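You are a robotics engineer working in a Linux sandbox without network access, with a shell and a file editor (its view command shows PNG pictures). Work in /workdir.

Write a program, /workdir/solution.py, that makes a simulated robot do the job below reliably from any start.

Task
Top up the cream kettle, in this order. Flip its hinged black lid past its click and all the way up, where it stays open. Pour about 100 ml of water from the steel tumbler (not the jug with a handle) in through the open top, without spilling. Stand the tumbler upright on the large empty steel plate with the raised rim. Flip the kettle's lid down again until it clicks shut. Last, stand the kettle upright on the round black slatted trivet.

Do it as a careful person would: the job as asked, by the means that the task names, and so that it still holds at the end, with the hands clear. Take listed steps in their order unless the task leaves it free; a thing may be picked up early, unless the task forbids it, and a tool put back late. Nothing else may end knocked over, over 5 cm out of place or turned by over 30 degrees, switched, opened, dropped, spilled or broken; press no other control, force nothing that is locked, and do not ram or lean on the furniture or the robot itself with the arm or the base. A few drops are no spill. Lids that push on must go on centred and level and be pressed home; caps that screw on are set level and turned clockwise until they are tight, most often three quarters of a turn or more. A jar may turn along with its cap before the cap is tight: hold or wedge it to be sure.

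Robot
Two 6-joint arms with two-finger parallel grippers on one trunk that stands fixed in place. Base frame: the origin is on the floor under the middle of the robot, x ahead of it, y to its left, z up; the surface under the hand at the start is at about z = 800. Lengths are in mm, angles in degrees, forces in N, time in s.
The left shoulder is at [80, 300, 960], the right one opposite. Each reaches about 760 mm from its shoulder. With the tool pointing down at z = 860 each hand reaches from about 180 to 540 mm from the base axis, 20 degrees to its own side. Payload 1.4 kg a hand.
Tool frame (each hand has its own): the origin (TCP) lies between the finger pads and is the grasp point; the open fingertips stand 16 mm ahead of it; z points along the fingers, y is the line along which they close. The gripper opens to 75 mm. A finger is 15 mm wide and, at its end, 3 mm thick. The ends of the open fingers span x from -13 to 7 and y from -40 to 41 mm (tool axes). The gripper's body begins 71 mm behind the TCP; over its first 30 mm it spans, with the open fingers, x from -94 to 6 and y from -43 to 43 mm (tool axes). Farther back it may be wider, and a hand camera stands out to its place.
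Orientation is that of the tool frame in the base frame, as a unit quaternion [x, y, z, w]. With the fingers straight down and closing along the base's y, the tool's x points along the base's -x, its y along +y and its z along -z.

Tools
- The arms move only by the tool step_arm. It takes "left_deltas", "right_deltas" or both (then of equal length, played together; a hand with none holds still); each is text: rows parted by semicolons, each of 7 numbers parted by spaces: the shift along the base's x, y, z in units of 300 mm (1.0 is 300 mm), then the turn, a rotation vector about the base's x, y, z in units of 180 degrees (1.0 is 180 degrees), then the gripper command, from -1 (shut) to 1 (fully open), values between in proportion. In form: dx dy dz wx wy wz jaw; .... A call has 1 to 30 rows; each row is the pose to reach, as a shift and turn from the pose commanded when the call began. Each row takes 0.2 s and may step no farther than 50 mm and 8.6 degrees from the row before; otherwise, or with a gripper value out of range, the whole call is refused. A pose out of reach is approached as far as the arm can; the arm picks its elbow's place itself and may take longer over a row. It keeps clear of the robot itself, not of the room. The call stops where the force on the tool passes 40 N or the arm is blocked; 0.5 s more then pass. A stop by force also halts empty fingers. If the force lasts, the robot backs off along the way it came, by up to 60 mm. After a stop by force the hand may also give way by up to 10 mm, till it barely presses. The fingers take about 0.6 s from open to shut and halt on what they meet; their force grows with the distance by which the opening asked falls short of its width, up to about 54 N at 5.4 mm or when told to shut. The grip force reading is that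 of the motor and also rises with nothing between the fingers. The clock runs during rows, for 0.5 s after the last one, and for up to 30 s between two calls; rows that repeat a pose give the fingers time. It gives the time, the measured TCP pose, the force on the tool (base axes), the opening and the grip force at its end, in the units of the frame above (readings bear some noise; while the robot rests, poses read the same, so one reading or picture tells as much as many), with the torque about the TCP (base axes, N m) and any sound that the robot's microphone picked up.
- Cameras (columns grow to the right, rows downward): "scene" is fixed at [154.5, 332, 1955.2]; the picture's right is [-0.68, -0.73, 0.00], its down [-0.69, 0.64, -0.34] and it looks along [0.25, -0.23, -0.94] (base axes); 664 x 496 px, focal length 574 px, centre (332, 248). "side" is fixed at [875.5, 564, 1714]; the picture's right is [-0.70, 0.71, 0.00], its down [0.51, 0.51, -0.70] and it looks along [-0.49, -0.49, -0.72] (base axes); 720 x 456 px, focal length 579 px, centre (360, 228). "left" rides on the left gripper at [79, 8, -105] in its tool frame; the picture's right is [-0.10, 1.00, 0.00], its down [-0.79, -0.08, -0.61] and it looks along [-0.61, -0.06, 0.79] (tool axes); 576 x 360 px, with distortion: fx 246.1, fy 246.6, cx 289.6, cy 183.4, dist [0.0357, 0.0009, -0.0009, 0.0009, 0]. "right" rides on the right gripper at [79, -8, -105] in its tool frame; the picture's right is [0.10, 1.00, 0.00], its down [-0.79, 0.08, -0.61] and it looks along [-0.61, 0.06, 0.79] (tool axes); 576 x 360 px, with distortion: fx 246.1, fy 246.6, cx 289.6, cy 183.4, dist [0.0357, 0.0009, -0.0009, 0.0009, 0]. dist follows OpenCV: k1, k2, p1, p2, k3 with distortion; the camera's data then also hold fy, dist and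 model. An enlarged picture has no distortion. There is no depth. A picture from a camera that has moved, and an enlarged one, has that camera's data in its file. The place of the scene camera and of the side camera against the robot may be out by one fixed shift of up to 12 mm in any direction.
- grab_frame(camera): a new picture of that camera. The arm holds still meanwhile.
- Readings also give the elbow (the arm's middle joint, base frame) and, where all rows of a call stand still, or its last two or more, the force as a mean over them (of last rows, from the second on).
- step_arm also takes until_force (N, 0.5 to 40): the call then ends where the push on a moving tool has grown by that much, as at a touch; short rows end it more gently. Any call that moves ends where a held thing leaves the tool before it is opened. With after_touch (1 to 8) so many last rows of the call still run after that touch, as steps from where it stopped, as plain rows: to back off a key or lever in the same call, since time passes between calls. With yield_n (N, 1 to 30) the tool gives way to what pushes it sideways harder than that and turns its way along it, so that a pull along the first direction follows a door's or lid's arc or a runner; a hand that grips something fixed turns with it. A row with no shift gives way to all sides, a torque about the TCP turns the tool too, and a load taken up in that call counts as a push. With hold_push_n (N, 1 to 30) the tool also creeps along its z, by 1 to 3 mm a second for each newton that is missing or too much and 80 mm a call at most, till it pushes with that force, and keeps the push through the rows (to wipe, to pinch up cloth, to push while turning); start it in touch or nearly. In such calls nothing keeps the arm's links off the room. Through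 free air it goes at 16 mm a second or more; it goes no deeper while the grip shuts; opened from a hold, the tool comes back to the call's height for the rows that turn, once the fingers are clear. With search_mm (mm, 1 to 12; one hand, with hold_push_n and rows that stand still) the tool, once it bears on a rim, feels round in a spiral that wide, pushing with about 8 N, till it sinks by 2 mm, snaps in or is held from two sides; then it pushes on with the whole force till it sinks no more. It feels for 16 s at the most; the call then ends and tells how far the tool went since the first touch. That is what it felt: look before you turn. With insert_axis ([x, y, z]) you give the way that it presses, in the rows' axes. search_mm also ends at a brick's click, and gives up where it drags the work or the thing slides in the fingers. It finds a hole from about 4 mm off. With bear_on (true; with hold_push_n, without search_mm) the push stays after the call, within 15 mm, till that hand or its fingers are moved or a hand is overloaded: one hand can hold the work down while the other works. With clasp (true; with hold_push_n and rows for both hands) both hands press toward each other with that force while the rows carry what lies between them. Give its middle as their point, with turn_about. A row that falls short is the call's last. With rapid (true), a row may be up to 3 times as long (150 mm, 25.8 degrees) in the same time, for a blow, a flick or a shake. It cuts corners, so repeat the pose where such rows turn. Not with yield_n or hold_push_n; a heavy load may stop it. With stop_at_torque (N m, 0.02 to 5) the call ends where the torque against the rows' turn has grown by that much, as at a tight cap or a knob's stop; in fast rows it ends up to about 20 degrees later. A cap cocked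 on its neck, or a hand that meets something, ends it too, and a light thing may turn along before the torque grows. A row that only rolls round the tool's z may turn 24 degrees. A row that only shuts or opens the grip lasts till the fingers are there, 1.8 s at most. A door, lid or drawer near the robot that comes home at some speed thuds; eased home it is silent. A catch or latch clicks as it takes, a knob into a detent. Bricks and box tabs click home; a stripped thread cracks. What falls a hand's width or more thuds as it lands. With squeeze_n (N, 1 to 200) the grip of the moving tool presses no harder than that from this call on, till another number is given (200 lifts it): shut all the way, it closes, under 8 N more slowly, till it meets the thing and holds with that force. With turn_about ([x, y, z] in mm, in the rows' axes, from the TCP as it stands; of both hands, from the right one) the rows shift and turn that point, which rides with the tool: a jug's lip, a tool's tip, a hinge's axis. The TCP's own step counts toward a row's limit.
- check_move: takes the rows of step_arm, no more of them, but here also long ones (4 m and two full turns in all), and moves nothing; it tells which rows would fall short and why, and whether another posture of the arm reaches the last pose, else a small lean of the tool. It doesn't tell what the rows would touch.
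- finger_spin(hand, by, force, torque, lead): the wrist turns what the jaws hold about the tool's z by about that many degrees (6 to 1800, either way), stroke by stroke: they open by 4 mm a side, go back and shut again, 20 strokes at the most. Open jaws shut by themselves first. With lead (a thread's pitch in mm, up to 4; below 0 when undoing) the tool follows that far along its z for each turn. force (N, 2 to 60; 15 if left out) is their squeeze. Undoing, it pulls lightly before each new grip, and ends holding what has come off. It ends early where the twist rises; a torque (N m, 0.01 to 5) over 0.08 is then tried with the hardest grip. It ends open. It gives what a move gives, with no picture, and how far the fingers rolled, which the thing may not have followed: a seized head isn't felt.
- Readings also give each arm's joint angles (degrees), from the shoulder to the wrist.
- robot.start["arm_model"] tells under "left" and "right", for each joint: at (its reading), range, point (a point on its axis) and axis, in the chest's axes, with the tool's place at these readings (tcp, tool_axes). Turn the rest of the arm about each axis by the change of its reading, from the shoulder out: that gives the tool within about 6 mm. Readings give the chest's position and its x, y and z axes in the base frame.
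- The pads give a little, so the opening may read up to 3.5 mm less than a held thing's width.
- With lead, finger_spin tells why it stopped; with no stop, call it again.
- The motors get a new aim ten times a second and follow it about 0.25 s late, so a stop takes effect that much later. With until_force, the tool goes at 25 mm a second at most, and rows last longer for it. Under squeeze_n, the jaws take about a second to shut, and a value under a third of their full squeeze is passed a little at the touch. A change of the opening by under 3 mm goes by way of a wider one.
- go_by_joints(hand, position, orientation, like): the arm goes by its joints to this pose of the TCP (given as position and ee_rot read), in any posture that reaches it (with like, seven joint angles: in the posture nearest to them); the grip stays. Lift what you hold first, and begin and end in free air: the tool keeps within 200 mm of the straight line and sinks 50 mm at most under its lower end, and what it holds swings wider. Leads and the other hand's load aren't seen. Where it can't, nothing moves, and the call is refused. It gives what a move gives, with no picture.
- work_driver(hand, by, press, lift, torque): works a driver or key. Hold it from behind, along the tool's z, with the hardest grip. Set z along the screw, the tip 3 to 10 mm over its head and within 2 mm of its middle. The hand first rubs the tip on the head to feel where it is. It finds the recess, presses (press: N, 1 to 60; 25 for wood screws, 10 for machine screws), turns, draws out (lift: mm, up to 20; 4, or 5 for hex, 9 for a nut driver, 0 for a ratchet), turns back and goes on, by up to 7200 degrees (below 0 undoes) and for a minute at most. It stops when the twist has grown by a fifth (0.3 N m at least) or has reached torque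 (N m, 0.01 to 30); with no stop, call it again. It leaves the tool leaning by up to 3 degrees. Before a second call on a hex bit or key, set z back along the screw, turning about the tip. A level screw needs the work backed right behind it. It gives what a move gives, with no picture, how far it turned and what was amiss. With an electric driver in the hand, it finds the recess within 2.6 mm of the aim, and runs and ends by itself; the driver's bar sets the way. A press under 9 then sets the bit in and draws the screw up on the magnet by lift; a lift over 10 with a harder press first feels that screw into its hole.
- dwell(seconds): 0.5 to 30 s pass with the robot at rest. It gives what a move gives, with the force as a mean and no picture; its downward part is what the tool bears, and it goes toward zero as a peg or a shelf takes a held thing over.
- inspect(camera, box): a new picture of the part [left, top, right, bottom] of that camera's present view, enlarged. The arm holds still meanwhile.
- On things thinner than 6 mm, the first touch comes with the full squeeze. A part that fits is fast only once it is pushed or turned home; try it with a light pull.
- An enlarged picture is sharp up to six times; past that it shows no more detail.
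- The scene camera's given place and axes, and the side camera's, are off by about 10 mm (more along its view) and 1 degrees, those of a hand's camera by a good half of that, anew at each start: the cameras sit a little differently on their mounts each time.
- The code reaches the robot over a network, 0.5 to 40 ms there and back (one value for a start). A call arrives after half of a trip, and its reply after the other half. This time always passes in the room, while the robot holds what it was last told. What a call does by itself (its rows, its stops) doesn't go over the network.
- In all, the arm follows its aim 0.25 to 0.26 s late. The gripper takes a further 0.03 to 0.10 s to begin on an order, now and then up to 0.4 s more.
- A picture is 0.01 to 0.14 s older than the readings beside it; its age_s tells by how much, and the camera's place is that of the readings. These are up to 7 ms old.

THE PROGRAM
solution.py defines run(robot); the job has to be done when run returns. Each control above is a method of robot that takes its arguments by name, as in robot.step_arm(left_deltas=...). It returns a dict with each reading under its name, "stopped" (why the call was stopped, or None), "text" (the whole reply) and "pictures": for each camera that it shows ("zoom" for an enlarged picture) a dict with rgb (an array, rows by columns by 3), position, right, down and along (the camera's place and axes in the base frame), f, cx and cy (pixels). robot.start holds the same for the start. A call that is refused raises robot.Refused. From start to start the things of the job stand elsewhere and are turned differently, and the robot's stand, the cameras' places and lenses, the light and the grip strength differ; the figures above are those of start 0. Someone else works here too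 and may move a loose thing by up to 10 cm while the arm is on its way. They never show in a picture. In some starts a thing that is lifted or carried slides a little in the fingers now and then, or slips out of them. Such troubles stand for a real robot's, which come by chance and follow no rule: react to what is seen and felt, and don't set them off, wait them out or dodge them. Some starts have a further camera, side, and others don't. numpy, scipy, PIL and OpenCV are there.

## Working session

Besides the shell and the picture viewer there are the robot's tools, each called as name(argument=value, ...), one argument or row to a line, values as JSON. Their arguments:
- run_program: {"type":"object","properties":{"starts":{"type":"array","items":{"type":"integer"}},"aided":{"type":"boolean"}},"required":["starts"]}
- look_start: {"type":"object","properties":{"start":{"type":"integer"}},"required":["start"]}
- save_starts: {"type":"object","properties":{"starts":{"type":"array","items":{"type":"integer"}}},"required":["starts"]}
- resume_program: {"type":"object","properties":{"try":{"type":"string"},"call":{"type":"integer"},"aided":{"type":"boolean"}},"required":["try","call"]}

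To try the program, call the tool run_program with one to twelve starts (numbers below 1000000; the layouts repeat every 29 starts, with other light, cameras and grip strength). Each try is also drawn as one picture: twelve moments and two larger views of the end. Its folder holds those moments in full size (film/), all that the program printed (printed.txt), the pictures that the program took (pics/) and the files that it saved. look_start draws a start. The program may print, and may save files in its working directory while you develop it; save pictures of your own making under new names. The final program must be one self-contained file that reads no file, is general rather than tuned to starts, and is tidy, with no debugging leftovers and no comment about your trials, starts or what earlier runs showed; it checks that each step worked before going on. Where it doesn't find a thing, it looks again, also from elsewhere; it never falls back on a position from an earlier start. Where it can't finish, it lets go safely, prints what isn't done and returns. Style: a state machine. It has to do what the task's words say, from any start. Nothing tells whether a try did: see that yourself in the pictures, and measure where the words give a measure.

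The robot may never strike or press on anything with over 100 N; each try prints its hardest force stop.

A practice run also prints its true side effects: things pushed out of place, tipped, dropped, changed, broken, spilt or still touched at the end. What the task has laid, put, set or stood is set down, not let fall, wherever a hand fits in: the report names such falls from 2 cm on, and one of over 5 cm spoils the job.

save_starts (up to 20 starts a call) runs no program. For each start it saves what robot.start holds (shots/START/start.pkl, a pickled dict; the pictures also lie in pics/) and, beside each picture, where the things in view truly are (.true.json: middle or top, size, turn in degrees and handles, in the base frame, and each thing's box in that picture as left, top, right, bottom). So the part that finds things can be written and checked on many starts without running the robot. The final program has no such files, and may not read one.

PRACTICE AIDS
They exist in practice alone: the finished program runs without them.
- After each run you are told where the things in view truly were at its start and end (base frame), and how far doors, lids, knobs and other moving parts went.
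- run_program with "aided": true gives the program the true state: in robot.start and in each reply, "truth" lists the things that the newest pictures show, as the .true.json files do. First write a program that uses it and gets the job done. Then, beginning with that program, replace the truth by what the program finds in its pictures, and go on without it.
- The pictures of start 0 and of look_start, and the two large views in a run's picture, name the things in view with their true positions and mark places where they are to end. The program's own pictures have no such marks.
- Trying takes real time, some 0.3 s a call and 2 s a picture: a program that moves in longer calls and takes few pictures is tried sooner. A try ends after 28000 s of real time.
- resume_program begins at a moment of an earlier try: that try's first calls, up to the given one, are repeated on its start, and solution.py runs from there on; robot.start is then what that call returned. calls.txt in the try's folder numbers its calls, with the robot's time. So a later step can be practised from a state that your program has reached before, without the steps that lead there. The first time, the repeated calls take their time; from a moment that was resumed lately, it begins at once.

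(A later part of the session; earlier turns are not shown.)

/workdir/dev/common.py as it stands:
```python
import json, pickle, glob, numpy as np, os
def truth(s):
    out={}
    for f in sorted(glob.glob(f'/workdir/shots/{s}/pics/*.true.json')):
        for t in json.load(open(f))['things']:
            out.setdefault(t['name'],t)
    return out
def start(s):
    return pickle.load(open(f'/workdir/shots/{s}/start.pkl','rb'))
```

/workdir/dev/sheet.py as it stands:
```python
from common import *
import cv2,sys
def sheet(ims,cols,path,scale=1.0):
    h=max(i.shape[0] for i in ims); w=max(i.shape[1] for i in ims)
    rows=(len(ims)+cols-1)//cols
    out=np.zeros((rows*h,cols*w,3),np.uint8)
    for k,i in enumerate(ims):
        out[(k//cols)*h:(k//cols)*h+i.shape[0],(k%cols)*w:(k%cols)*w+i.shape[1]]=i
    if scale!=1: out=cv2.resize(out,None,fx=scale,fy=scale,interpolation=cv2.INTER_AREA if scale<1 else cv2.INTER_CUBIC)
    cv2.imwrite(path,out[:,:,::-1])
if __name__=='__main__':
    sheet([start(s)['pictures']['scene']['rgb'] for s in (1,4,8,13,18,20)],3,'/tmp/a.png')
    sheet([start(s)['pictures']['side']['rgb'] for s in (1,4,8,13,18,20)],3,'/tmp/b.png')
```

View /tmp/a.png

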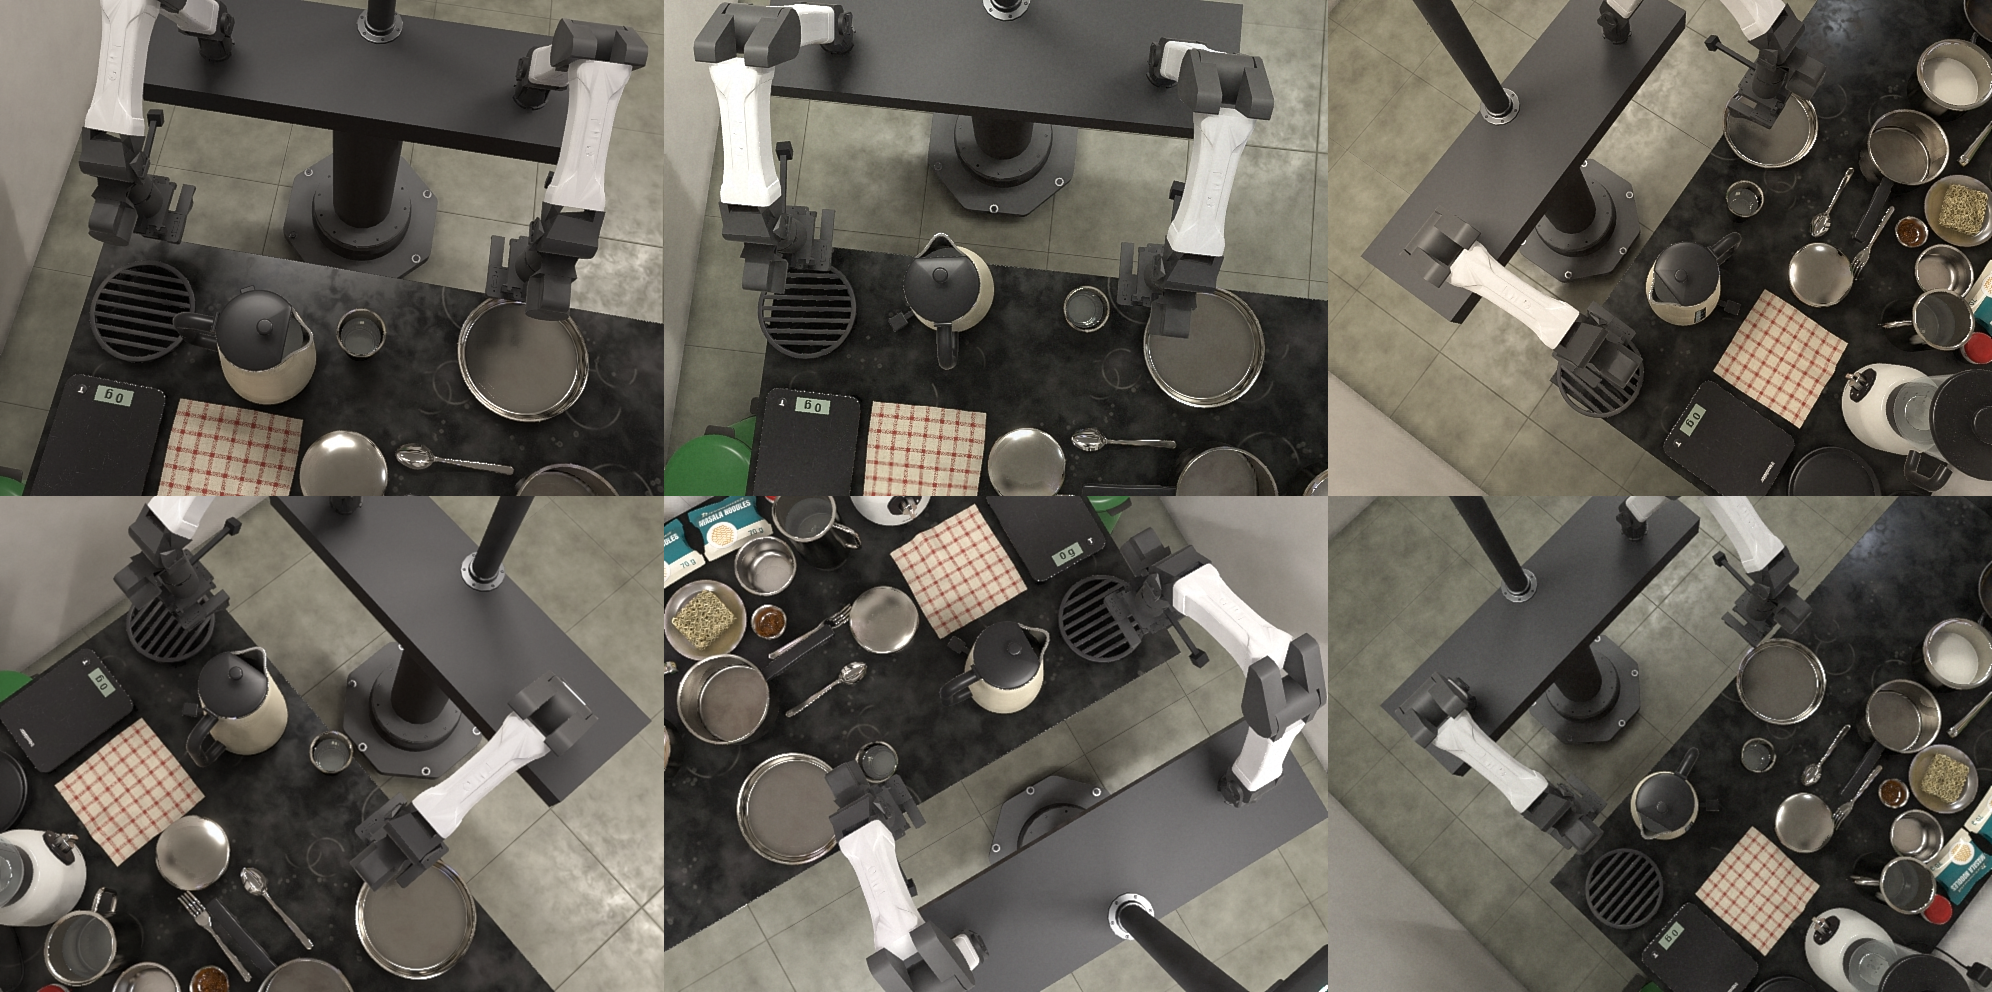

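View /tmp/b.png

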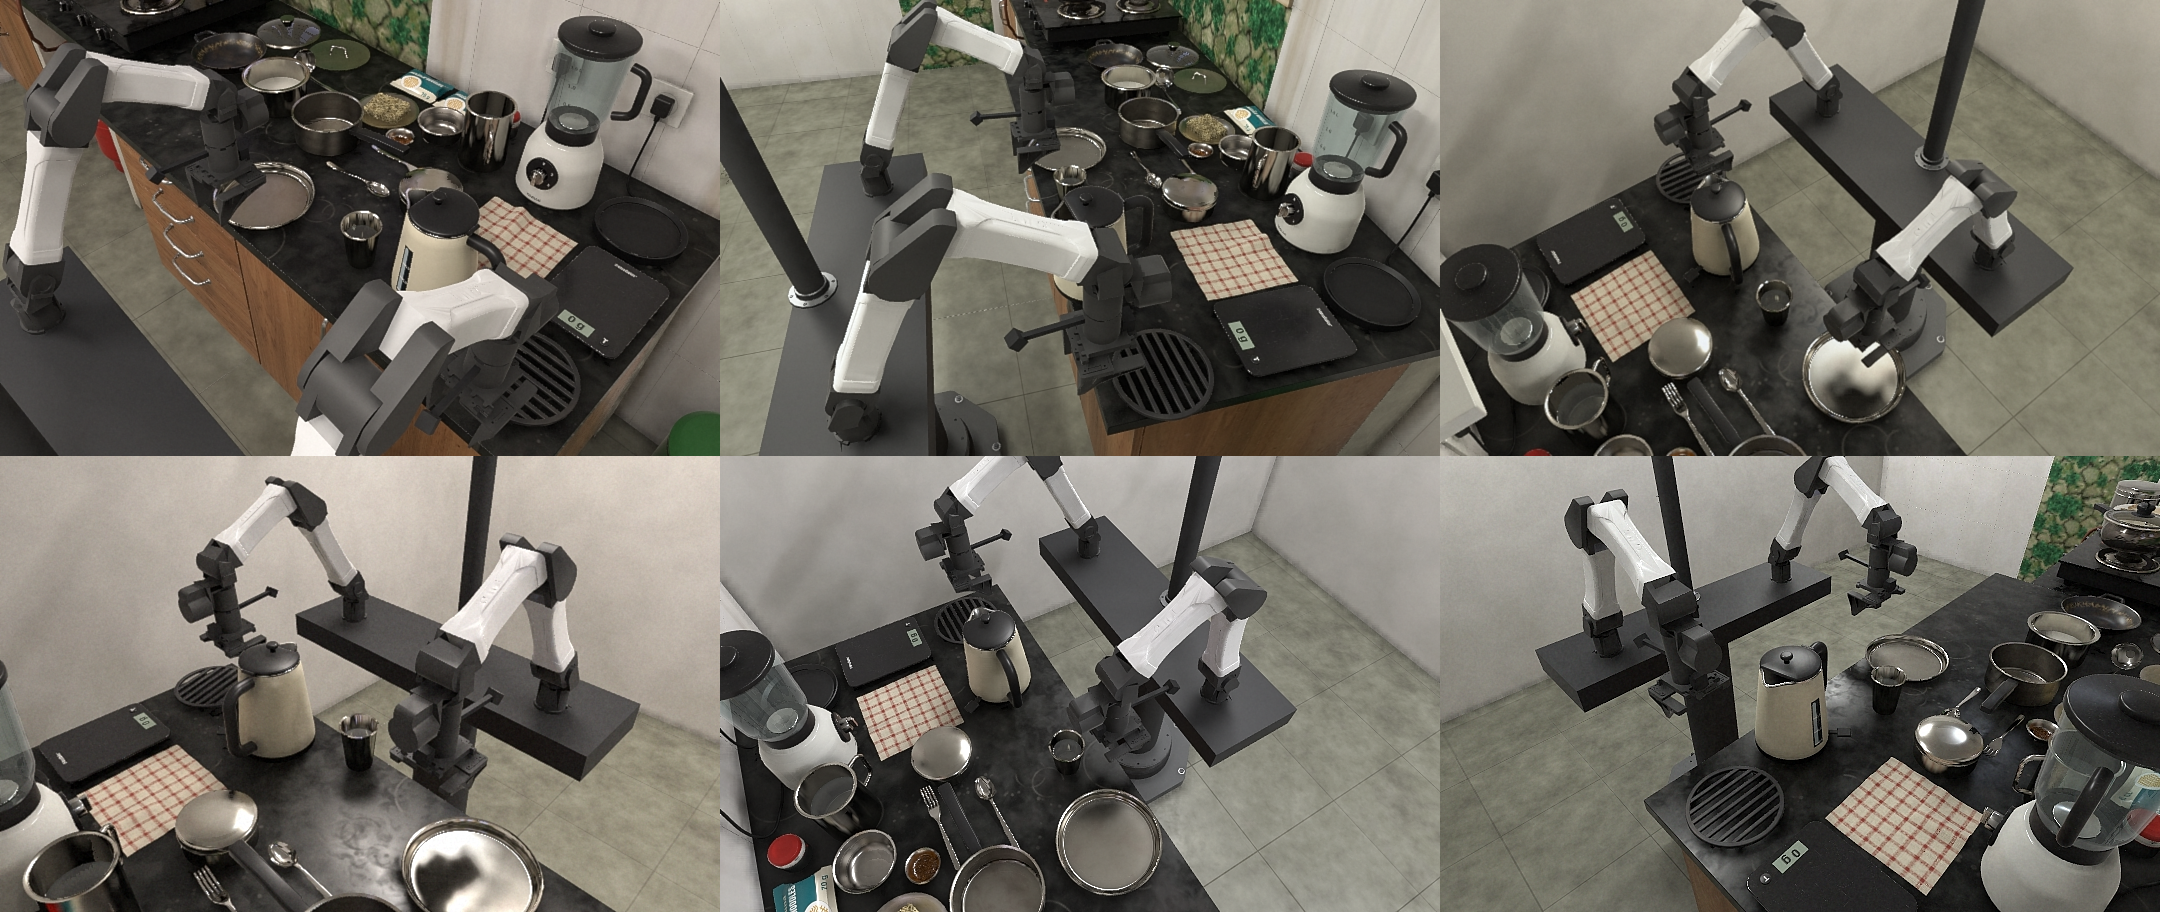

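```bash
cd /workdir && cat > solution.py <<'EOF'
import numpy as np, pickle
def proj(p, X):
    d=np.array(X,float)-p['position']
    z=d@p['along']
    return p['cx']+p['f']*(d@p['right'])/z, p['cy']+p['f']*(d@p['down'])/z, z
def run(robot):
    S=robot.start
    print([k for k in S], dir(robot))
    T={t['name']:t for t in (S['truth']['things'] if isinstance(S['truth'],dict) else S['truth'])}
    for cam in ('scene','side'):
        p=S['pictures'][cam]
        for n,r in (('kettle',150),('steel tumbler',80),('kettle lid',100)):
            u,v,z=proj(p,T[n]['centre'])
            h=r*p['f']/z
            R=robot.inspect(camera=cam,box=[int(u-h*1.3),int(v-h),int(u+h*1.3),int(v+h)])
            print(cam,n,[int(u-h*1.3),int(v-h),int(u+h*1.3),int(v+h)],R['text'],{k:(v if k!='rgb' else v.shape) for k,v in R['pictures']['zoom'].items()})
    R=robot.grab_frame(camera='left'); print(R['text'], list(R), list(R['pictures']))
    R=robot.step_arm(left_deltas='0 0 0.1 0 0 0 1;0 0 0.2 0 0 0 1;0 0 0.3 0 0 0 1'); print(R['text'], list(R), list(R['pictures']))
    R=robot.check_move(left_deltas='0 0 0.1 0 0 0 1;0 0 0.2 0 0 0 1;0 0 1.3 0 0 0 1'); print(R['text'], list(R))
    R=robot.dwell(seconds=0.5); print(R['text'], list(R))
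EOF
```

```text
(no output)
```

run_program(
  starts=[13,20],
  aided=true,
)

```text
start 13: the program ran to its end; ended at 2 s after 10 calls; force stops 0; side effects: none; picture: runs/003_start13/film.png
truly, at the start (base frame, mm): kettle lid middle [502.0, -76.0, 999.0], turned to -0.0 degrees (shut 0.0, open 82.0); steel tumbler middle [431.0, 99.0, 848.0], turned 27.0 degrees; kettle middle [529.0, -69.0, 898.0], turned 15.0 degrees; rimmed steel plate middle [496.0, 416.0, 811.0], turned 90.0 degrees; trivet middle [496.0, -336.0, 809.0], turned -163.0 degrees; kettle switch middle [578.0, -156.0, 822.0], turned to -0.0 degrees (shut 0.0, open 14.0); kitchen scale tare button middle [679.0, -370.0, 819.0], slid to -0.0 (shut 0.0, open 2.0); spoon middle [682.0, 245.0, 809.0], turned -88.0 degrees; noodle saucepan middle [749.0, 332.0, 846.0], turned -87.0 degrees; kitchen scale middle [765.0, -315.0, 809.0], turned -90.0 degrees; school tiffin box lid middle [735.0, 75.0, 852.0], turned -90.0 degrees; school tiffin box middle [735.0, 75.0, 828.0], turned -90.0 degrees; fork middle [798.0, 215.0, 811.0], turned -90.0 degrees; checked dish cloth middle [764.0, -107.0, 802.0], its own corners [[660.0, -5.0, 804.0], [662.0, -211.0, 801.0], [869.0, -207.0, 801.0], [865.0, -5.0, 801.0]], 100% lying open
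truly, at the end (base frame, mm): kettle lid middle [502.0, -76.0, 999.0], turned to -0.0 degrees (shut 0.0, open 82.0); steel tumbler middle [431.0, 99.0, 848.0], turned 27.0 degrees; kettle middle [529.0, -69.0, 898.0], turned 15.0 degrees; rimmed steel plate middle [496.0, 416.0, 811.0], turned 90.0 degrees; trivet middle [496.0, -336.0, 809.0], turned -163.0 degrees; kettle switch middle [578.0, -156.0, 822.0], turned to -0.0 degrees (shut 0.0, open 14.0); kitchen scale tare button middle [679.0, -370.0, 819.0], slid to -0.0 (shut 0.0, open 2.0); spoon middle [682.0, 245.0, 809.0], turned -88.0 degrees; kitchen scale middle [765.0, -315.0, 809.0], turned -90.0 degrees; noodle saucepan middle [749.0, 332.0, 846.0], turned -87.0 degrees; school tiffin box lid middle [735.0, 75.0, 852.0], turned -90.0 degrees; checked dish cloth middle [764.0, -107.0, 802.0], its own corners [[660.0, -5.0, 804.0], [662.0, -211.0, 801.0], [869.0, -207.0, 801.0], [865.0, -5.0, 801.0]], 100% lying open; school tiffin box middle [735.0, 75.0, 828.0], turned -90.0 degrees; fork middle [798.0, 215.0, 811.0], turned -90.0 degrees
truly, parts that move: kettle lid turns from 0 (shut) to 82 (open) degrees: -0 at the start, -0 to -0 on the way, -0 at the end; kettle switch turns from 0 (shut) to 14 (open) degrees: -0 at the start, -0 to -0 on the way, -0 at the end; kitchen scale tare button slides from 0 (shut) to 2 (open) mm: -0 at the start, -0 to -0 on the way, -0 at the end
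.0, -0.004, -0.004]
left_force: [0.1, 0.4, -3.3]
left_torque: [0.01, -0.06, -0.01]
left_finger_gap: 75.1
left_gripper_force: 0.1
left_joint angles: [0.4, 24.9, 0.0, 76.5, 79.1, 89.6, -0.2]
left_elbow: [191.0, 298.9, 1200.1]
right_position: [399.3, -299.7, 884.1]
right_ee_rot: [-0.002, 1.0, 0.003, 0.004]
right_force: [-1.5, 0.1, 0.8]
right_torque: [0.02, -0.01, 0.02]
right_finger_gap: 75.1
right_gripper_force: 0.1
right_joint angles: [-0.1, 26.9, 0.0, 93.2, 59.5, 89.7, -0.3]
right_elbow: [199.0, -299.9, 1194.9]
left joints allow a turn about the tool's z of: [120.0, -120.0]
chest position: [-0.1, 0.0, 959.8]
chest axes: [[1.0, 0.0, 0.0], [0.0, 1.0, 0.0], [0.0, 0.0, 1.0]] ['stopped', 'text', 'time', 'left_position', 'left_ee_rot', 'left_force', 'left_torque', 'left_finger_gap', 'left_gripper_force', 'left_joint angles', 'left_elbow', 'right_position', 'right_ee_rot', 'right_force', 'right_torque', 'right_finger_gap', 'right_gripper_force', 'right_joint angles', 'right_elbow', "left joints allow a turn about the tool's z of", 'chest position', 'chest axes', 'truth', 'pictures'] []
left hand would fall short: row 2, 3 (row 2: joint 4 at its end (1 is at the shoulder); short by 25.0 mm and 0.0 degrees; no clear posture reaches the last pose from here) ['stopped', 'text', 'left hand would fall short', 'truth', 'pictures']
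time: 2.4
left_position: [397.8, 297.0, 970.7]
left_ee_rot: [0.005, 1.0, -0.003, -0.003]
left_force: [-0.5, -0.1, -1.5]
left_mean force: [-0.9, -0.17, -2.2]
left_torque: [0.02, -0.04, 0.0]
left_finger_gap: 75.1
left_gripper_force: 0.0
left_joint angles: [0.4, 24.9, 0.0, 76.3, 79.1, 89.6, -0.2]
left_elbow: [190.9, 299.1, 1199.0]
right_position: [399.3, -299.7, 884.1]
right_ee_rot: [-0.002, 1.0, 0.003, 0.004]
right_force: [0.1, 0.2, -0.1]
right_mean force: [-0.19, -0.16, 0.31]
right_torque: [0.02, 0.01, -0.02]
right_finger_gap: 75.1
right_gripper_force: 0.0
right_joint angles: [-0.1, 26.9, 0.0, 93.2, 59.5, 89.7, -0.3]
right_elbow: [199.0, -299.9, 1194.9]
chest position: [-0.1, 0.0, 959.8]
chest axes: [[1.0, 0.0, 0.0], [0.0, 1.0, 0.0], [0.0, 0.0, 1.0]] ['stopped', 'text', 'time', 'left_position', 'left_ee_rot', 'left_force', 'left_mean force', 'left_torque', 'left_finger_gap', 'left_gripper_force', 'left_joint angles', 'left_elbow', 'right_position', 'right_ee_rot', 'right_force', 'right_mean force', 'right_torque', 'right_finger_gap', 'right_gripper_force', 'right_joint angles', 'right_elbow', 'chest position', 'chest axes', 'truth', 'pictures']

start 20: the program ran to its end; ended at 3 s after 10 calls; force stops 0; side effects: none; picture: runs/003_start20/film.png
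truly, at the start (base frame, mm): kettle lid middle [571.0, -155.0, 999.0], turned to -0.0 degrees (shut 0.0, open 82.0); steel tumbler middle [655.0, 63.0, 848.0], turned -115.0 degrees; kettle middle [565.0, -127.0, 898.0], turned 102.0 degrees; rimmed steel plate middle [582.0, 258.0, 811.0], turned -79.0 degrees; trivet middle [630.0, -360.0, 809.0], turned -90.0 degrees; kettle switch middle [655.0, -84.0, 822.0], turned to -0.0 degrees (shut 0.0, open 14.0); kitchen scale tare button middle [779.0, -420.0, 819.0], slid to -0.0 (shut 0.0, open 2.0); spoon middle [782.0, 195.0, 809.0], turned -88.0 degrees
truly, at the end (base frame, mm): kettle lid middle [571.0, -155.0, 999.0], turned to -0.0 degrees (shut 0.0, open 82.0); steel tumbler middle [655.0, 63.0, 848.0], turned -115.0 degrees; kettle middle [565.0, -127.0, 898.0], turned 102.0 degrees; rimmed steel plate middle [582.0, 258.0, 811.0], turned -79.0 degrees; trivet middle [630.0, -360.0, 809.0], turned -90.0 degrees; kettle switch middle [655.0, -84.0, 822.0], turned to -0.0 degrees (shut 0.0, open 14.0); kitchen scale tare button middle [779.0, -420.0, 819.0], slid to -0.0 (shut 0.0, open 2.0); spoon middle [782.0, 195.0, 809.0], turned -88.0 degrees
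truly, parts that move: kettle lid turns from 0 (shut) to 82 (open) degrees: -0 at the start, -0 to -0 on the way, -0 at the end; kettle switch turns from 0 (shut) to 14 (open) degrees: -0 at the start, -0 to -0 on the way, -0 at the end; kitchen scale tare button slides from 0 (shut) to 2 (open) mm: -0 at the start, -0 to -0 on the way, -0 at the end
1.0, -0.003, -0.005]
left_force: [-4.0, -1.1, -3.6]
left_torque: [0.02, -0.07, 0.03]
left_finger_gap: 75.0
left_gripper_force: 0.1
left_joint angles: [0.2, 25.4, 0.0, 75.8, 79.5, 89.7, -0.3]
left_elbow: [193.0, 298.9, 1199.1]
right_position: [395.6, -303.1, 884.3]
right_ee_rot: [0.0, 1.0, -0.003, -0.003]
right_force: [0.4, 0.2, 0.3]
right_torque: [0.01, 0.03, 0.03]
right_finger_gap: 75.0
right_gripper_force: 0.0
right_joint angles: [-0.3, 26.8, 0.0, 93.4, 60.1, 90.3, -0.3]
right_elbow: [199.1, -301.0, 1196.1]
left joints allow a turn about the tool's z of: [120.0, -120.0]
chest position: [-0.1, 0.1, 960.0]
chest axes: [[1.0, 0.0, 0.0], [0.0, 1.0, 0.0], [0.0, 0.0, 1.0]] ['stopped', 'text', 'time', 'left_position', 'left_ee_rot', 'left_force', 'left_torque', 'left_finger_gap', 'left_gripper_force', 'left_joint angles', 'left_elbow', 'right_position', 'right_ee_rot', 'right_force', 'right_torque', 'right_finger_gap', 'right_gripper_force', 'right_joint angles', 'right_elbow', "left joints allow a turn about the tool's z of", 'chest position', 'chest axes', 'truth', 'pictures'] []
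left hand would fall short: row 2, 3 (row 2: joint 4 at its end (1 is at the shoulder); short by 26.0 mm and 0.0 degrees; no clear posture reaches the last pose from here) ['stopped', 'text', 'left hand would fall short', 'truth', 'pictures']
time: 2.5
left_position: [398.8, 298.1, 970.5]
left_ee_rot: [0.005, 1.0, -0.003, -0.004]
left_force: [-0.8, 0.7, -1.6]
left_mean force: [-0.7, -0.35, -2.14]
left_torque: [-0.02, -0.06, 0.05]
left_finger_gap: 75.0
left_gripper_force: 0.1
left_joint angles: [0.2, 25.4, 0.0, 75.8, 79.4, 89.7, -0.3]
left_elbow: [193.0, 298.9, 1199.1]
right_position: [395.6, -303.1, 884.3]
right_ee_rot: [0.0, 1.0, -0.003, -0.003]
right_force: [0.1, -0.9, 0.5]
right_mean force: [0.3, -0.09, -0.22]
right_torque: [-0.02, 0.02, -0.01]
right_finger_gap: 75.0
right_gripper_force: 0.1
right_joint angles: [-0.3, 26.8, 0.0, 93.4, 60.1, 90.3, -0.3]
right_elbow: [199.1, -301.0, 1196.1]
chest position: [-0.1, 0.1, 960.0]
chest axes: [[1.0, 0.0, 0.0], [0.0, 1.0, 0.0], [0.0, 0.0, 1.0]] ['stopped', 'text', 'time', 'left_position', 'left_ee_rot', 'left_force', 'left_mean force', 'left_torque', 'left_finger_gap', 'left_gripper_force', 'left_joint angles', 'left_elbow', 'right_position', 'right_ee_rot', 'right_force', 'right_mean force', 'right_torque', 'right_finger_gap', 'right_gripper_force', 'right_joint angles', 'right_elbow', 'chest position', 'chest axes', 'truth', 'pictures']
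```

```bash
cd /workdir && ls -R runs/003_start13; head -c 3500 runs/003_start13/printed.txt; cat runs/003_start13/calls.txt; cd dev; python3 -c "
from sheet import *
ims=[cv2.imread(f)[:,:,::-1] for s in (13,20) for f in sorted(glob.glob(f'/workdir/runs/003_start{s}/pics/*zoom*.png'))]
print([i.shape for i in ims])
sheet(ims[:6],3,'/tmp/a.png');sheet(ims[6:],3,'/tmp/b.png')
"
```

```text
runs/003_start13:
calls.txt
film
film.png
pics
printed.txt
solution.py

runs/003_start13/film:
00_0s.png
01_0s.png
02_0s.png
03_0s.png
04_0s.png
05_0s.png
06_2s.png
07_2s.png
08_2s.png
09_2s.png
10_2s.png
11_2s.png

runs/003_start13/pics:
000_left.json
000_left.png
000_right.json
000_right.png
000_scene.json
000_scene.png
000_side.json
000_side.png
001_zoom.json
001_zoom.png
002_zoom.json
002_zoom.png
003_zoom.json
003_zoom.png
004_zoom.json
004_zoom.png
005_zoom.json
005_zoom.png
006_zoom.json
006_zoom.png
007_left.json
007_left.png
['stopped', 'text', 'time', 'left_position', 'left_ee_rot', 'left_force', 'left_torque', 'left_finger_gap', 'left_gripper_force', 'left_joint angles', 'left_elbow', 'right_position', 'right_ee_rot', 'right_force', 'right_torque', 'right_finger_gap', 'right_gripper_force', 'right_joint angles', 'right_elbow', 'chest position', 'chest axes', 'truth', 'pictures', 'arm_model'] ['Refused', '__class__', '__delattr__', '__dict__', '__dir__', '__doc__', '__eq__', '__firstlineno__', '__format__', '__ge__', '__getattr__', '__getattribute__', '__getstate__', '__gt__', '__hash__', '__init__', '__init_subclass__', '__le__', '__lt__', '__module__', '__ne__', '__new__', '__reduce__', '__reduce_ex__', '__repr__', '__setattr__', '__sizeof__', '__static_attributes__', '__str__', '__subclasshook__', '__weakref__', '_answer', '_n', 'start']
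scene kettle [125, 157, 336, 320] 3.04 times; it has an f, cx and cy of its own {'position': array([ 591.4,  300. , 2004.8]), 'right': array([-0.7729,  0.6346,  0.    ]), 'down': array([ 0.6114,  0.7447, -0.2676]), 'along': array([-0.1698, -0.2069, -0.9635]), 'f': 1906.1, 'cx': 640.9, 'cy': 276.9, 'age_s': 0.1, 'rgb': (496, 664, 3)}
scene steel tumbler [275, 238, 385, 323] 5.84 times; it has an f, cx and cy of its own {'position': array([ 591.4,  300. , 2004.8]), 'right': array([-0.7729,  0.6346,  0.    ]), 'down': array([ 0.6114,  0.7447, -0.2676]), 'along': array([-0.1698, -0.2069, -0.9635]), 'f': 3655.2, 'cx': 343.7, 'cy': 58.4, 'age_s': 0.097, 'rgb': (496, 664, 3)}
scene kettle lid [155, 150, 308, 268] 4.20 times; it has an f, cx and cy of its own {'position': array([ 591.4,  300. , 2004.8]), 'right': array([-0.7729,  0.6346,  0.    ]), 'down': array([ 0.6114,  0.7447, -0.2676]), 'along': array([-0.1698, -0.2069, -0.9635]), 'f': 2633.0, 'cx': 754.4, 'cy': 411.9, 'age_s': 0.094, 'rgb': (496, 664, 3)}
side kettle [159, 178, 356, 329] 3.02 times; it has an f, cx and cy of its own {'position': array([1002.9,  695.2, 1529.5]), 'right': array([-0.71  ,  0.7042,  0.    ]), 'down': array([ 0.3839,  0.3871, -0.8384]), 'along': array([-0.5903, -0.5953, -0.5451]), 'f': 1645.0, 'cx': 669.5, 'cy': 151.0, 'age_s': 0.082, 'rgb': (456, 720, 3)}
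side steel tumbler [299, 249, 406, 330] 5.63 times; it has an f, cx and cy of its own {'position': array([1002.9,  695.2, 1529.5]), 'right': array([-0.71  ,  0.7042,  0.    ]), 'down': array([ 0.3839,  0.3871, -0.8384]), 'along': array([-0.5903, -0.5953, -0.5451]), 'f': 3066.7, 'cx': 402.2, 'cy': -118.2, 'age_s': 0.079, 'rgb': (456, 720, 3)}
side kettle lid [194, 151, 330, 256] 4.34 times; it has an f, cx and cy of its own {'position': array([1002.9,  695.2, 1529.5]), 'right': array([-0.71  ,  0.7042,  0.    ]), 'down': array([ 0.3839,  0.3871, -0.8384]), 'along': array([-0.5903, -0.5953, -0.5451]), 'f': 2365.7, 'cx': 785.6, 'cy': 334.4, 'age_s': 0.099, 'rgb': (456, 720, 3)}
taken ['stopped', 'text', 'taken', 'truth', 'pictures'] ['left']
time: 1.3
left_position: [397.4, 297.0, 970.3]
left_ee_rot: [0.005, 1.0, -0.004, -0.004]
left_force: [0.1, 0.4, -3.3]
left_torque: [0.01, -0.06, -0.01]
left_finger_gap: 75.1
left_gripper_force: 0.1
left_joint angles: [0.4, 24.9, 0.0, 76.5, 79.1, 89.6, -0.2]
left_elbow: [191.0, 298.9, 1200.1]
right_position: [399.3, -299.7, 884.1]
right_ee_rot: [-0.002, 1.0, 0.003, 0.004]
right_force: [-1.5, 0.1, 0.8]
right_torque: [0.02, -0.01, 0.02]
right_finger_gap: 75.1
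right_gripper_force: 0.1
right_joint angles: [-0.1, 26.9, 0.0, 93.2, 59.5, 89.7, -0.3]
right_elbow: [11 0.0 s inspect
2 0.1 s inspect
3 0.1 s inspect
4 0.1 s inspect
5 0.1 s inspect
6 0.2 s inspect
7 0.2 s grab_frame
8 1.3 s step_arm
9 1.3 s check_move
10 2.4 s dwell
[(496, 664, 3), (496, 664, 3), (496, 664, 3), (456, 720, 3), (456, 720, 3), (456, 720, 3), (496, 664, 3), (496, 664, 3), (496, 664, 3), (456, 720, 3), (456, 720, 3), (456, 720, 3)]
```

View /tmp/a.png

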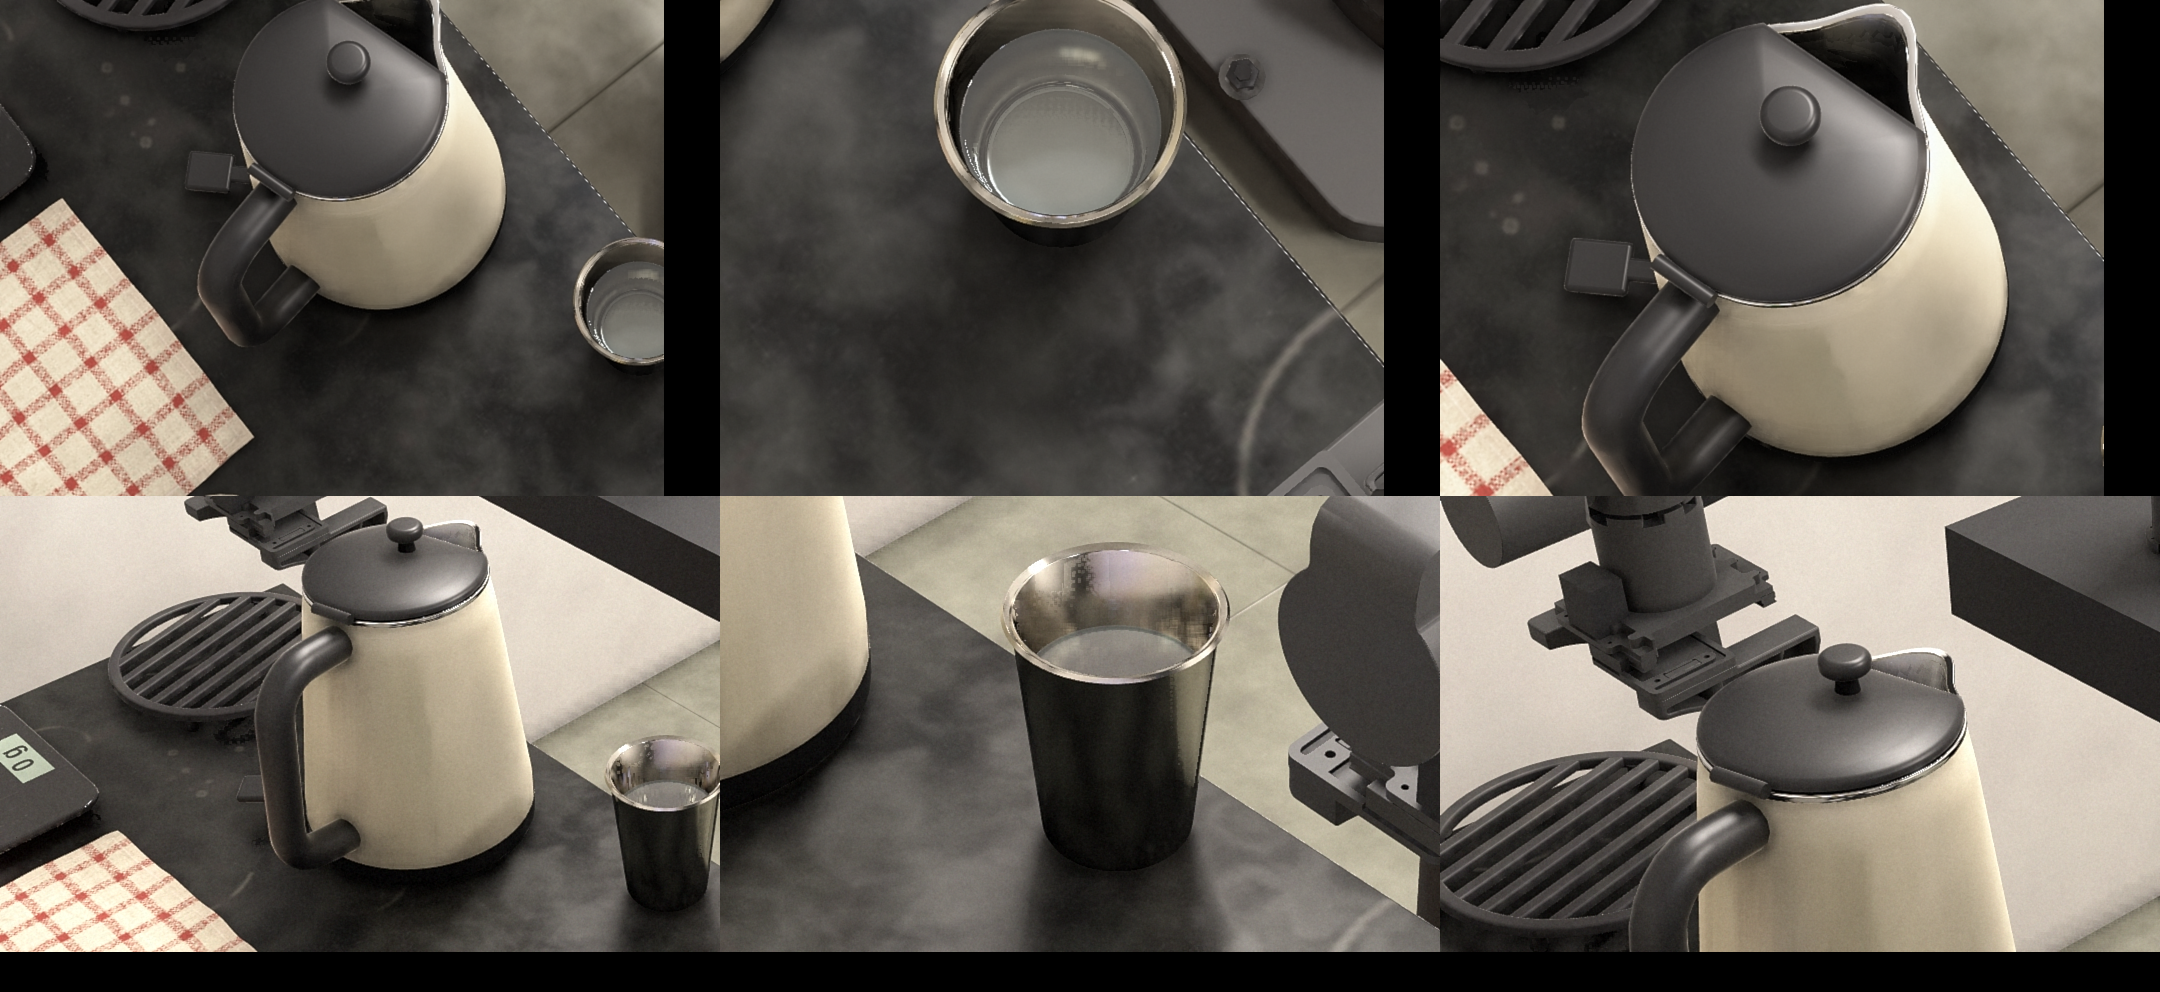

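View /tmp/b.png

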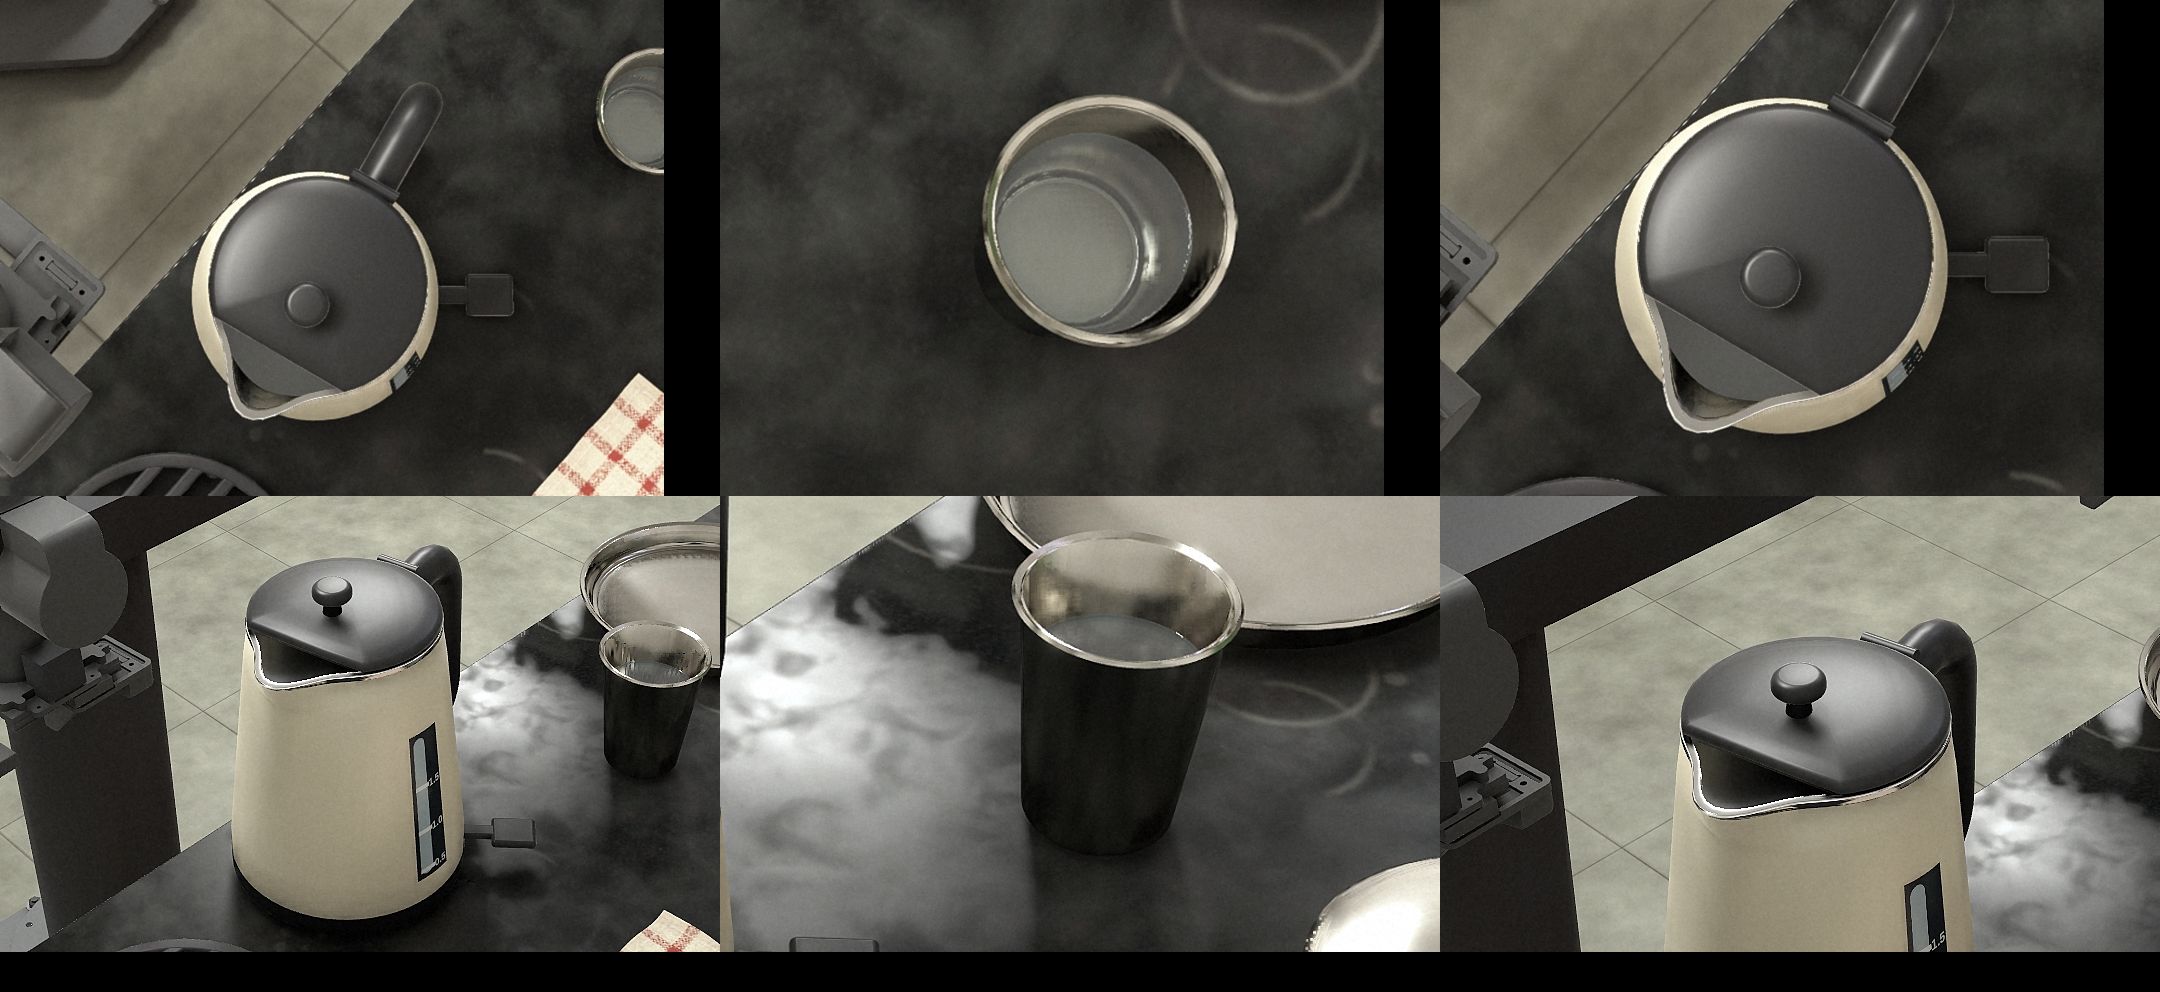

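```bash
cd /workdir/dev && cat > kin.py <<'EOF'
import numpy as np
from scipy.spatial.transform import Rotation as Rot
SIDE={'left':1.0,'right':-1.0}
def rot(axis,deg):
    axis=np.asarray(axis,float); return Rot.from_rotvec(axis/np.linalg.norm(axis)*np.radians(deg)).as_matrix()
X,Y,Z=np.eye(3)
def tool(az,down,roll=0):
    return rot(Z,az)@rot(Y,90+down)@rot(Z,roll)
def ik(hand,p,R):
    w=p-166.3*R[:,2]-44*R[:,0]-np.array([60,300*SIDE[hand],960])
    a=np.arctan2(w[1],w[0]); ca,sa=np.cos(a),np.sin(a)
    M=np.array([[ca,sa,0],[-sa,ca,0],[0,0,1]])@R
    b=-np.arcsin(np.clip(M[1,2],-1,1)); s=np.arctan2(M[0,2],M[2,2]); c=np.arctan2(M[1,0],M[1,1])
    if s<-np.pi/2: s+=2*np.pi
    r=np.hypot(w[0],w[1])-20-74*np.sin(s); h=w[2]-74*np.cos(s)
    d=np.hypot(r,h)
    ce=(d*d-264**2-252.2**2)/(2*264*252.2)
    e=np.arccos(np.clip(ce,-1,1))
    q2=np.arctan2(r,h)-np.arctan2(252.2*np.sin(e),264+252.2*np.cos(e))
    q3=e+np.radians(13.76)
    return np.degrees([a,q2,q3,s-q2-q3,b,c]),516.2-d
def margin(hand,p,R):
    q,sl=ik(hand,p,R)
    return min(sl/2,118-q[1],q[1]+88,175-q[2],88-abs(q[3]),88-abs(q[4]),118-abs(q[5]))
def fk(hand,q):
    a,q2,q3,q4,b,c=q; s=q2+q3+q4; rr=np.radians
    r=20+264*np.sin(rr(q2))+252.2*np.sin(rr(q2+q3-13.76))+74*np.sin(rr(s))
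    h=264*np.cos(rr(q2))+252.2*np.cos(rr(q2+q3-13.76))+74*np.cos(rr(s))
    R=rot(Z,a)@rot(Y,s)@rot(X,b)@rot(Z,c)
    return np.array([60+r*np.cos(rr(a)),300*SIDE[hand]+r*np.sin(rr(a)),960+h])+166.3*R[:,2]+44*R[:,0],R
def rv(R): return np.degrees(Rot.from_matrix(R).as_rotvec())
class Arm:
    def __init__(s,robot,hand):
        s.robot,s.hand=robot,hand; s.read(robot.start); s.cp,s.cR=s.p.copy(),s.R.copy(); s.jaw=75.
    def read(s,r):
        h=s.hand; s.last=r
        s.p=np.array(r[h+'_position']); s.R=Rot.from_quat(r[h+'_ee_rot']).as_matrix(); s.gap=r[h+'_finger_gap']
        s.F=np.array(r.get(h+'_mean force',r[h+'_force'])); s.T=np.array(r[h+'_torque'])
    def path(s,poses,step=25,turn=6,jaw=None,hold=0,tag='',**kw):
        if jaw is not None: s.jaw=jaw
        pts=[];p0,R0=s.cp,s.cR
        for p,R in poses:
            p=np.asarray(p,float); w=rv(R@R0.T); n=max(1,int(np.ceil(max(np.linalg.norm(p-p0)/step,np.linalg.norm(w)/turn))))
            pts+=[(p0+(p-p0)*k/n,Rot.from_rotvec(np.radians(w*k/n)).as_matrix()@R0) for k in range(1,n+1)]
            p0,R0=p,R
        pts+=[pts[-1]]*hold
        for i in range(0,len(pts),30):
            ch=pts[i:i+30]
            rows=';'.join(' '.join('%.6f'%v for v in [*((p-s.cp)/300),*(rv(R@s.cR.T)/180),s.jaw/37.5-1]) for p,R in ch)
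            r=s.robot.step_arm(**{s.hand+'_deltas':rows},**kw); s.read(r); s.cp,s.cR=ch[-1]
            extra={k:v for k,v in r.items() if not k.startswith(('left_','right_','chest')) and 'joints allow' not in k and k not in('text','truth','pictures','time') and v is not None}
            if extra: print('   !!',extra)
            if r['stopped']:
                s.cp,s.cR=s.p.copy(),s.R.copy(); break
        s.show(tag); return r
    def show(s,tag):
        print(f"{tag} t={s.last['time']} {s.hand[0]} p={s.p} e={np.round(s.p-s.cp,1)} er={np.round(rv(s.R@s.cR.T),1)} F={np.round(s.F,1)} T={s.T} gap={s.gap} g={s.last[s.hand+'_gripper_force']}")
    def go(s,p,R,**kw): return s.path([(p,R)],**kw)
    def joint(s,p,R,**kw):
        q0=ik(s.hand,s.cp,s.cR)[0]; q1=ik(s.hand,np.asarray(p,float),R)[0]
        n=int(np.abs(q1-q0).max()/4)+1
        return s.path([fk(s.hand,q0+(q1-q0)*k/n) for k in range(1,n+1)],step=45,turn=8,**kw)
    def settle(s,p,R,n=2,tag='settle'):
        for _ in range(n):
            s.go(s.cp+(np.asarray(p)-s.p),R@s.R.T@s.cR,hold=1,tag=tag)
    def grip(s,jaw,**kw): return s.go(s.cp,s.cR,jaw=jaw,hold=2,tag='grip',**kw)
def proj(p,Xw):
    d=np.asarray(Xw,float)-p['position']; z=d@p['along']
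    return p['cx']+p['f']*(d@p['right'])/z, p['cy']+p['f']*(d@p['down'])/z, z
def zoom(robot,cam,Xw,r):
    p=robot.start['pictures'].get(cam) if cam in('scene','side') else None
    if p is None: p=robot.grab_frame(camera=cam)['pictures'][cam]; robot.start['pictures'][cam]=p
    u,v,z=proj(p,Xw); h=r*p['f']/z; H,W=p['rgb'].shape[:2]
    try: return robot.inspect(camera=cam,box=[max(0,int(u-h*1.3)),max(0,int(v-h)),min(W,int(u+h*1.3)),min(H,int(v+h))])
    except robot.Refused as e: print('refused',e)
def truths(r):
    t=r['truth']; return {x['name']:x for x in (t['things'] if isinstance(t,dict) else t)}
EOF
cat > exp.sh <<'EOF'
#!/bin/bash
cat /workdir/dev/kin.py - > /workdir/solution.py
EOF
chmod +x exp.sh; python3 -c "
from kin import *
print(ik('left',np.array([398.2, 299.2, 885.0]),Rot.from_quat([0.005, 1.0, 0.004, 0.003]).as_matrix()))
"
./exp.sh <<'EOF'
def run(robot):
    L=Arm(robot,'left'); Rr=Arm(robot,'right')
    T=truths(robot.start)
    L.go(L.cp+[0,0,90],L.cR,tag='up')
    P=np.array([520,330,1100.])
    for az,dn,roll in ((-45,0,0),(-45,0,60),(-45,0,-30),(-45,0,-110)):
        R=tool(az,dn,roll); print(ik('left',P,R))
        L.joint(P,R,tag='pose'); L.settle(P,R,2)
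        for cam in ('scene','side'): zoom(robot,cam,P-R[:,2]*90,150)
    robot.grab_frame(camera='left')
    L.grip(30); robot.grab_frame(camera='left')
    L.grip(0); robot.grab_frame(camera='left')
    for az,dn,roll in ((-45,0,-110),(-45,0,-30),(-45,0,0)):
        R=tool(az,dn,roll)
        L.joint(P,R,tag='pose'); L.settle(P,R,1)
        for cam in ('scene','side'): zoom(robot,cam,P-R[:,2]*90,150)
EOF
```

```text
(array([-0.38573793, 26.6858777 , 93.26587385, 59.70526819, -0.45894881,
        0.18858877]), np.float64(119.26903478022348))
```

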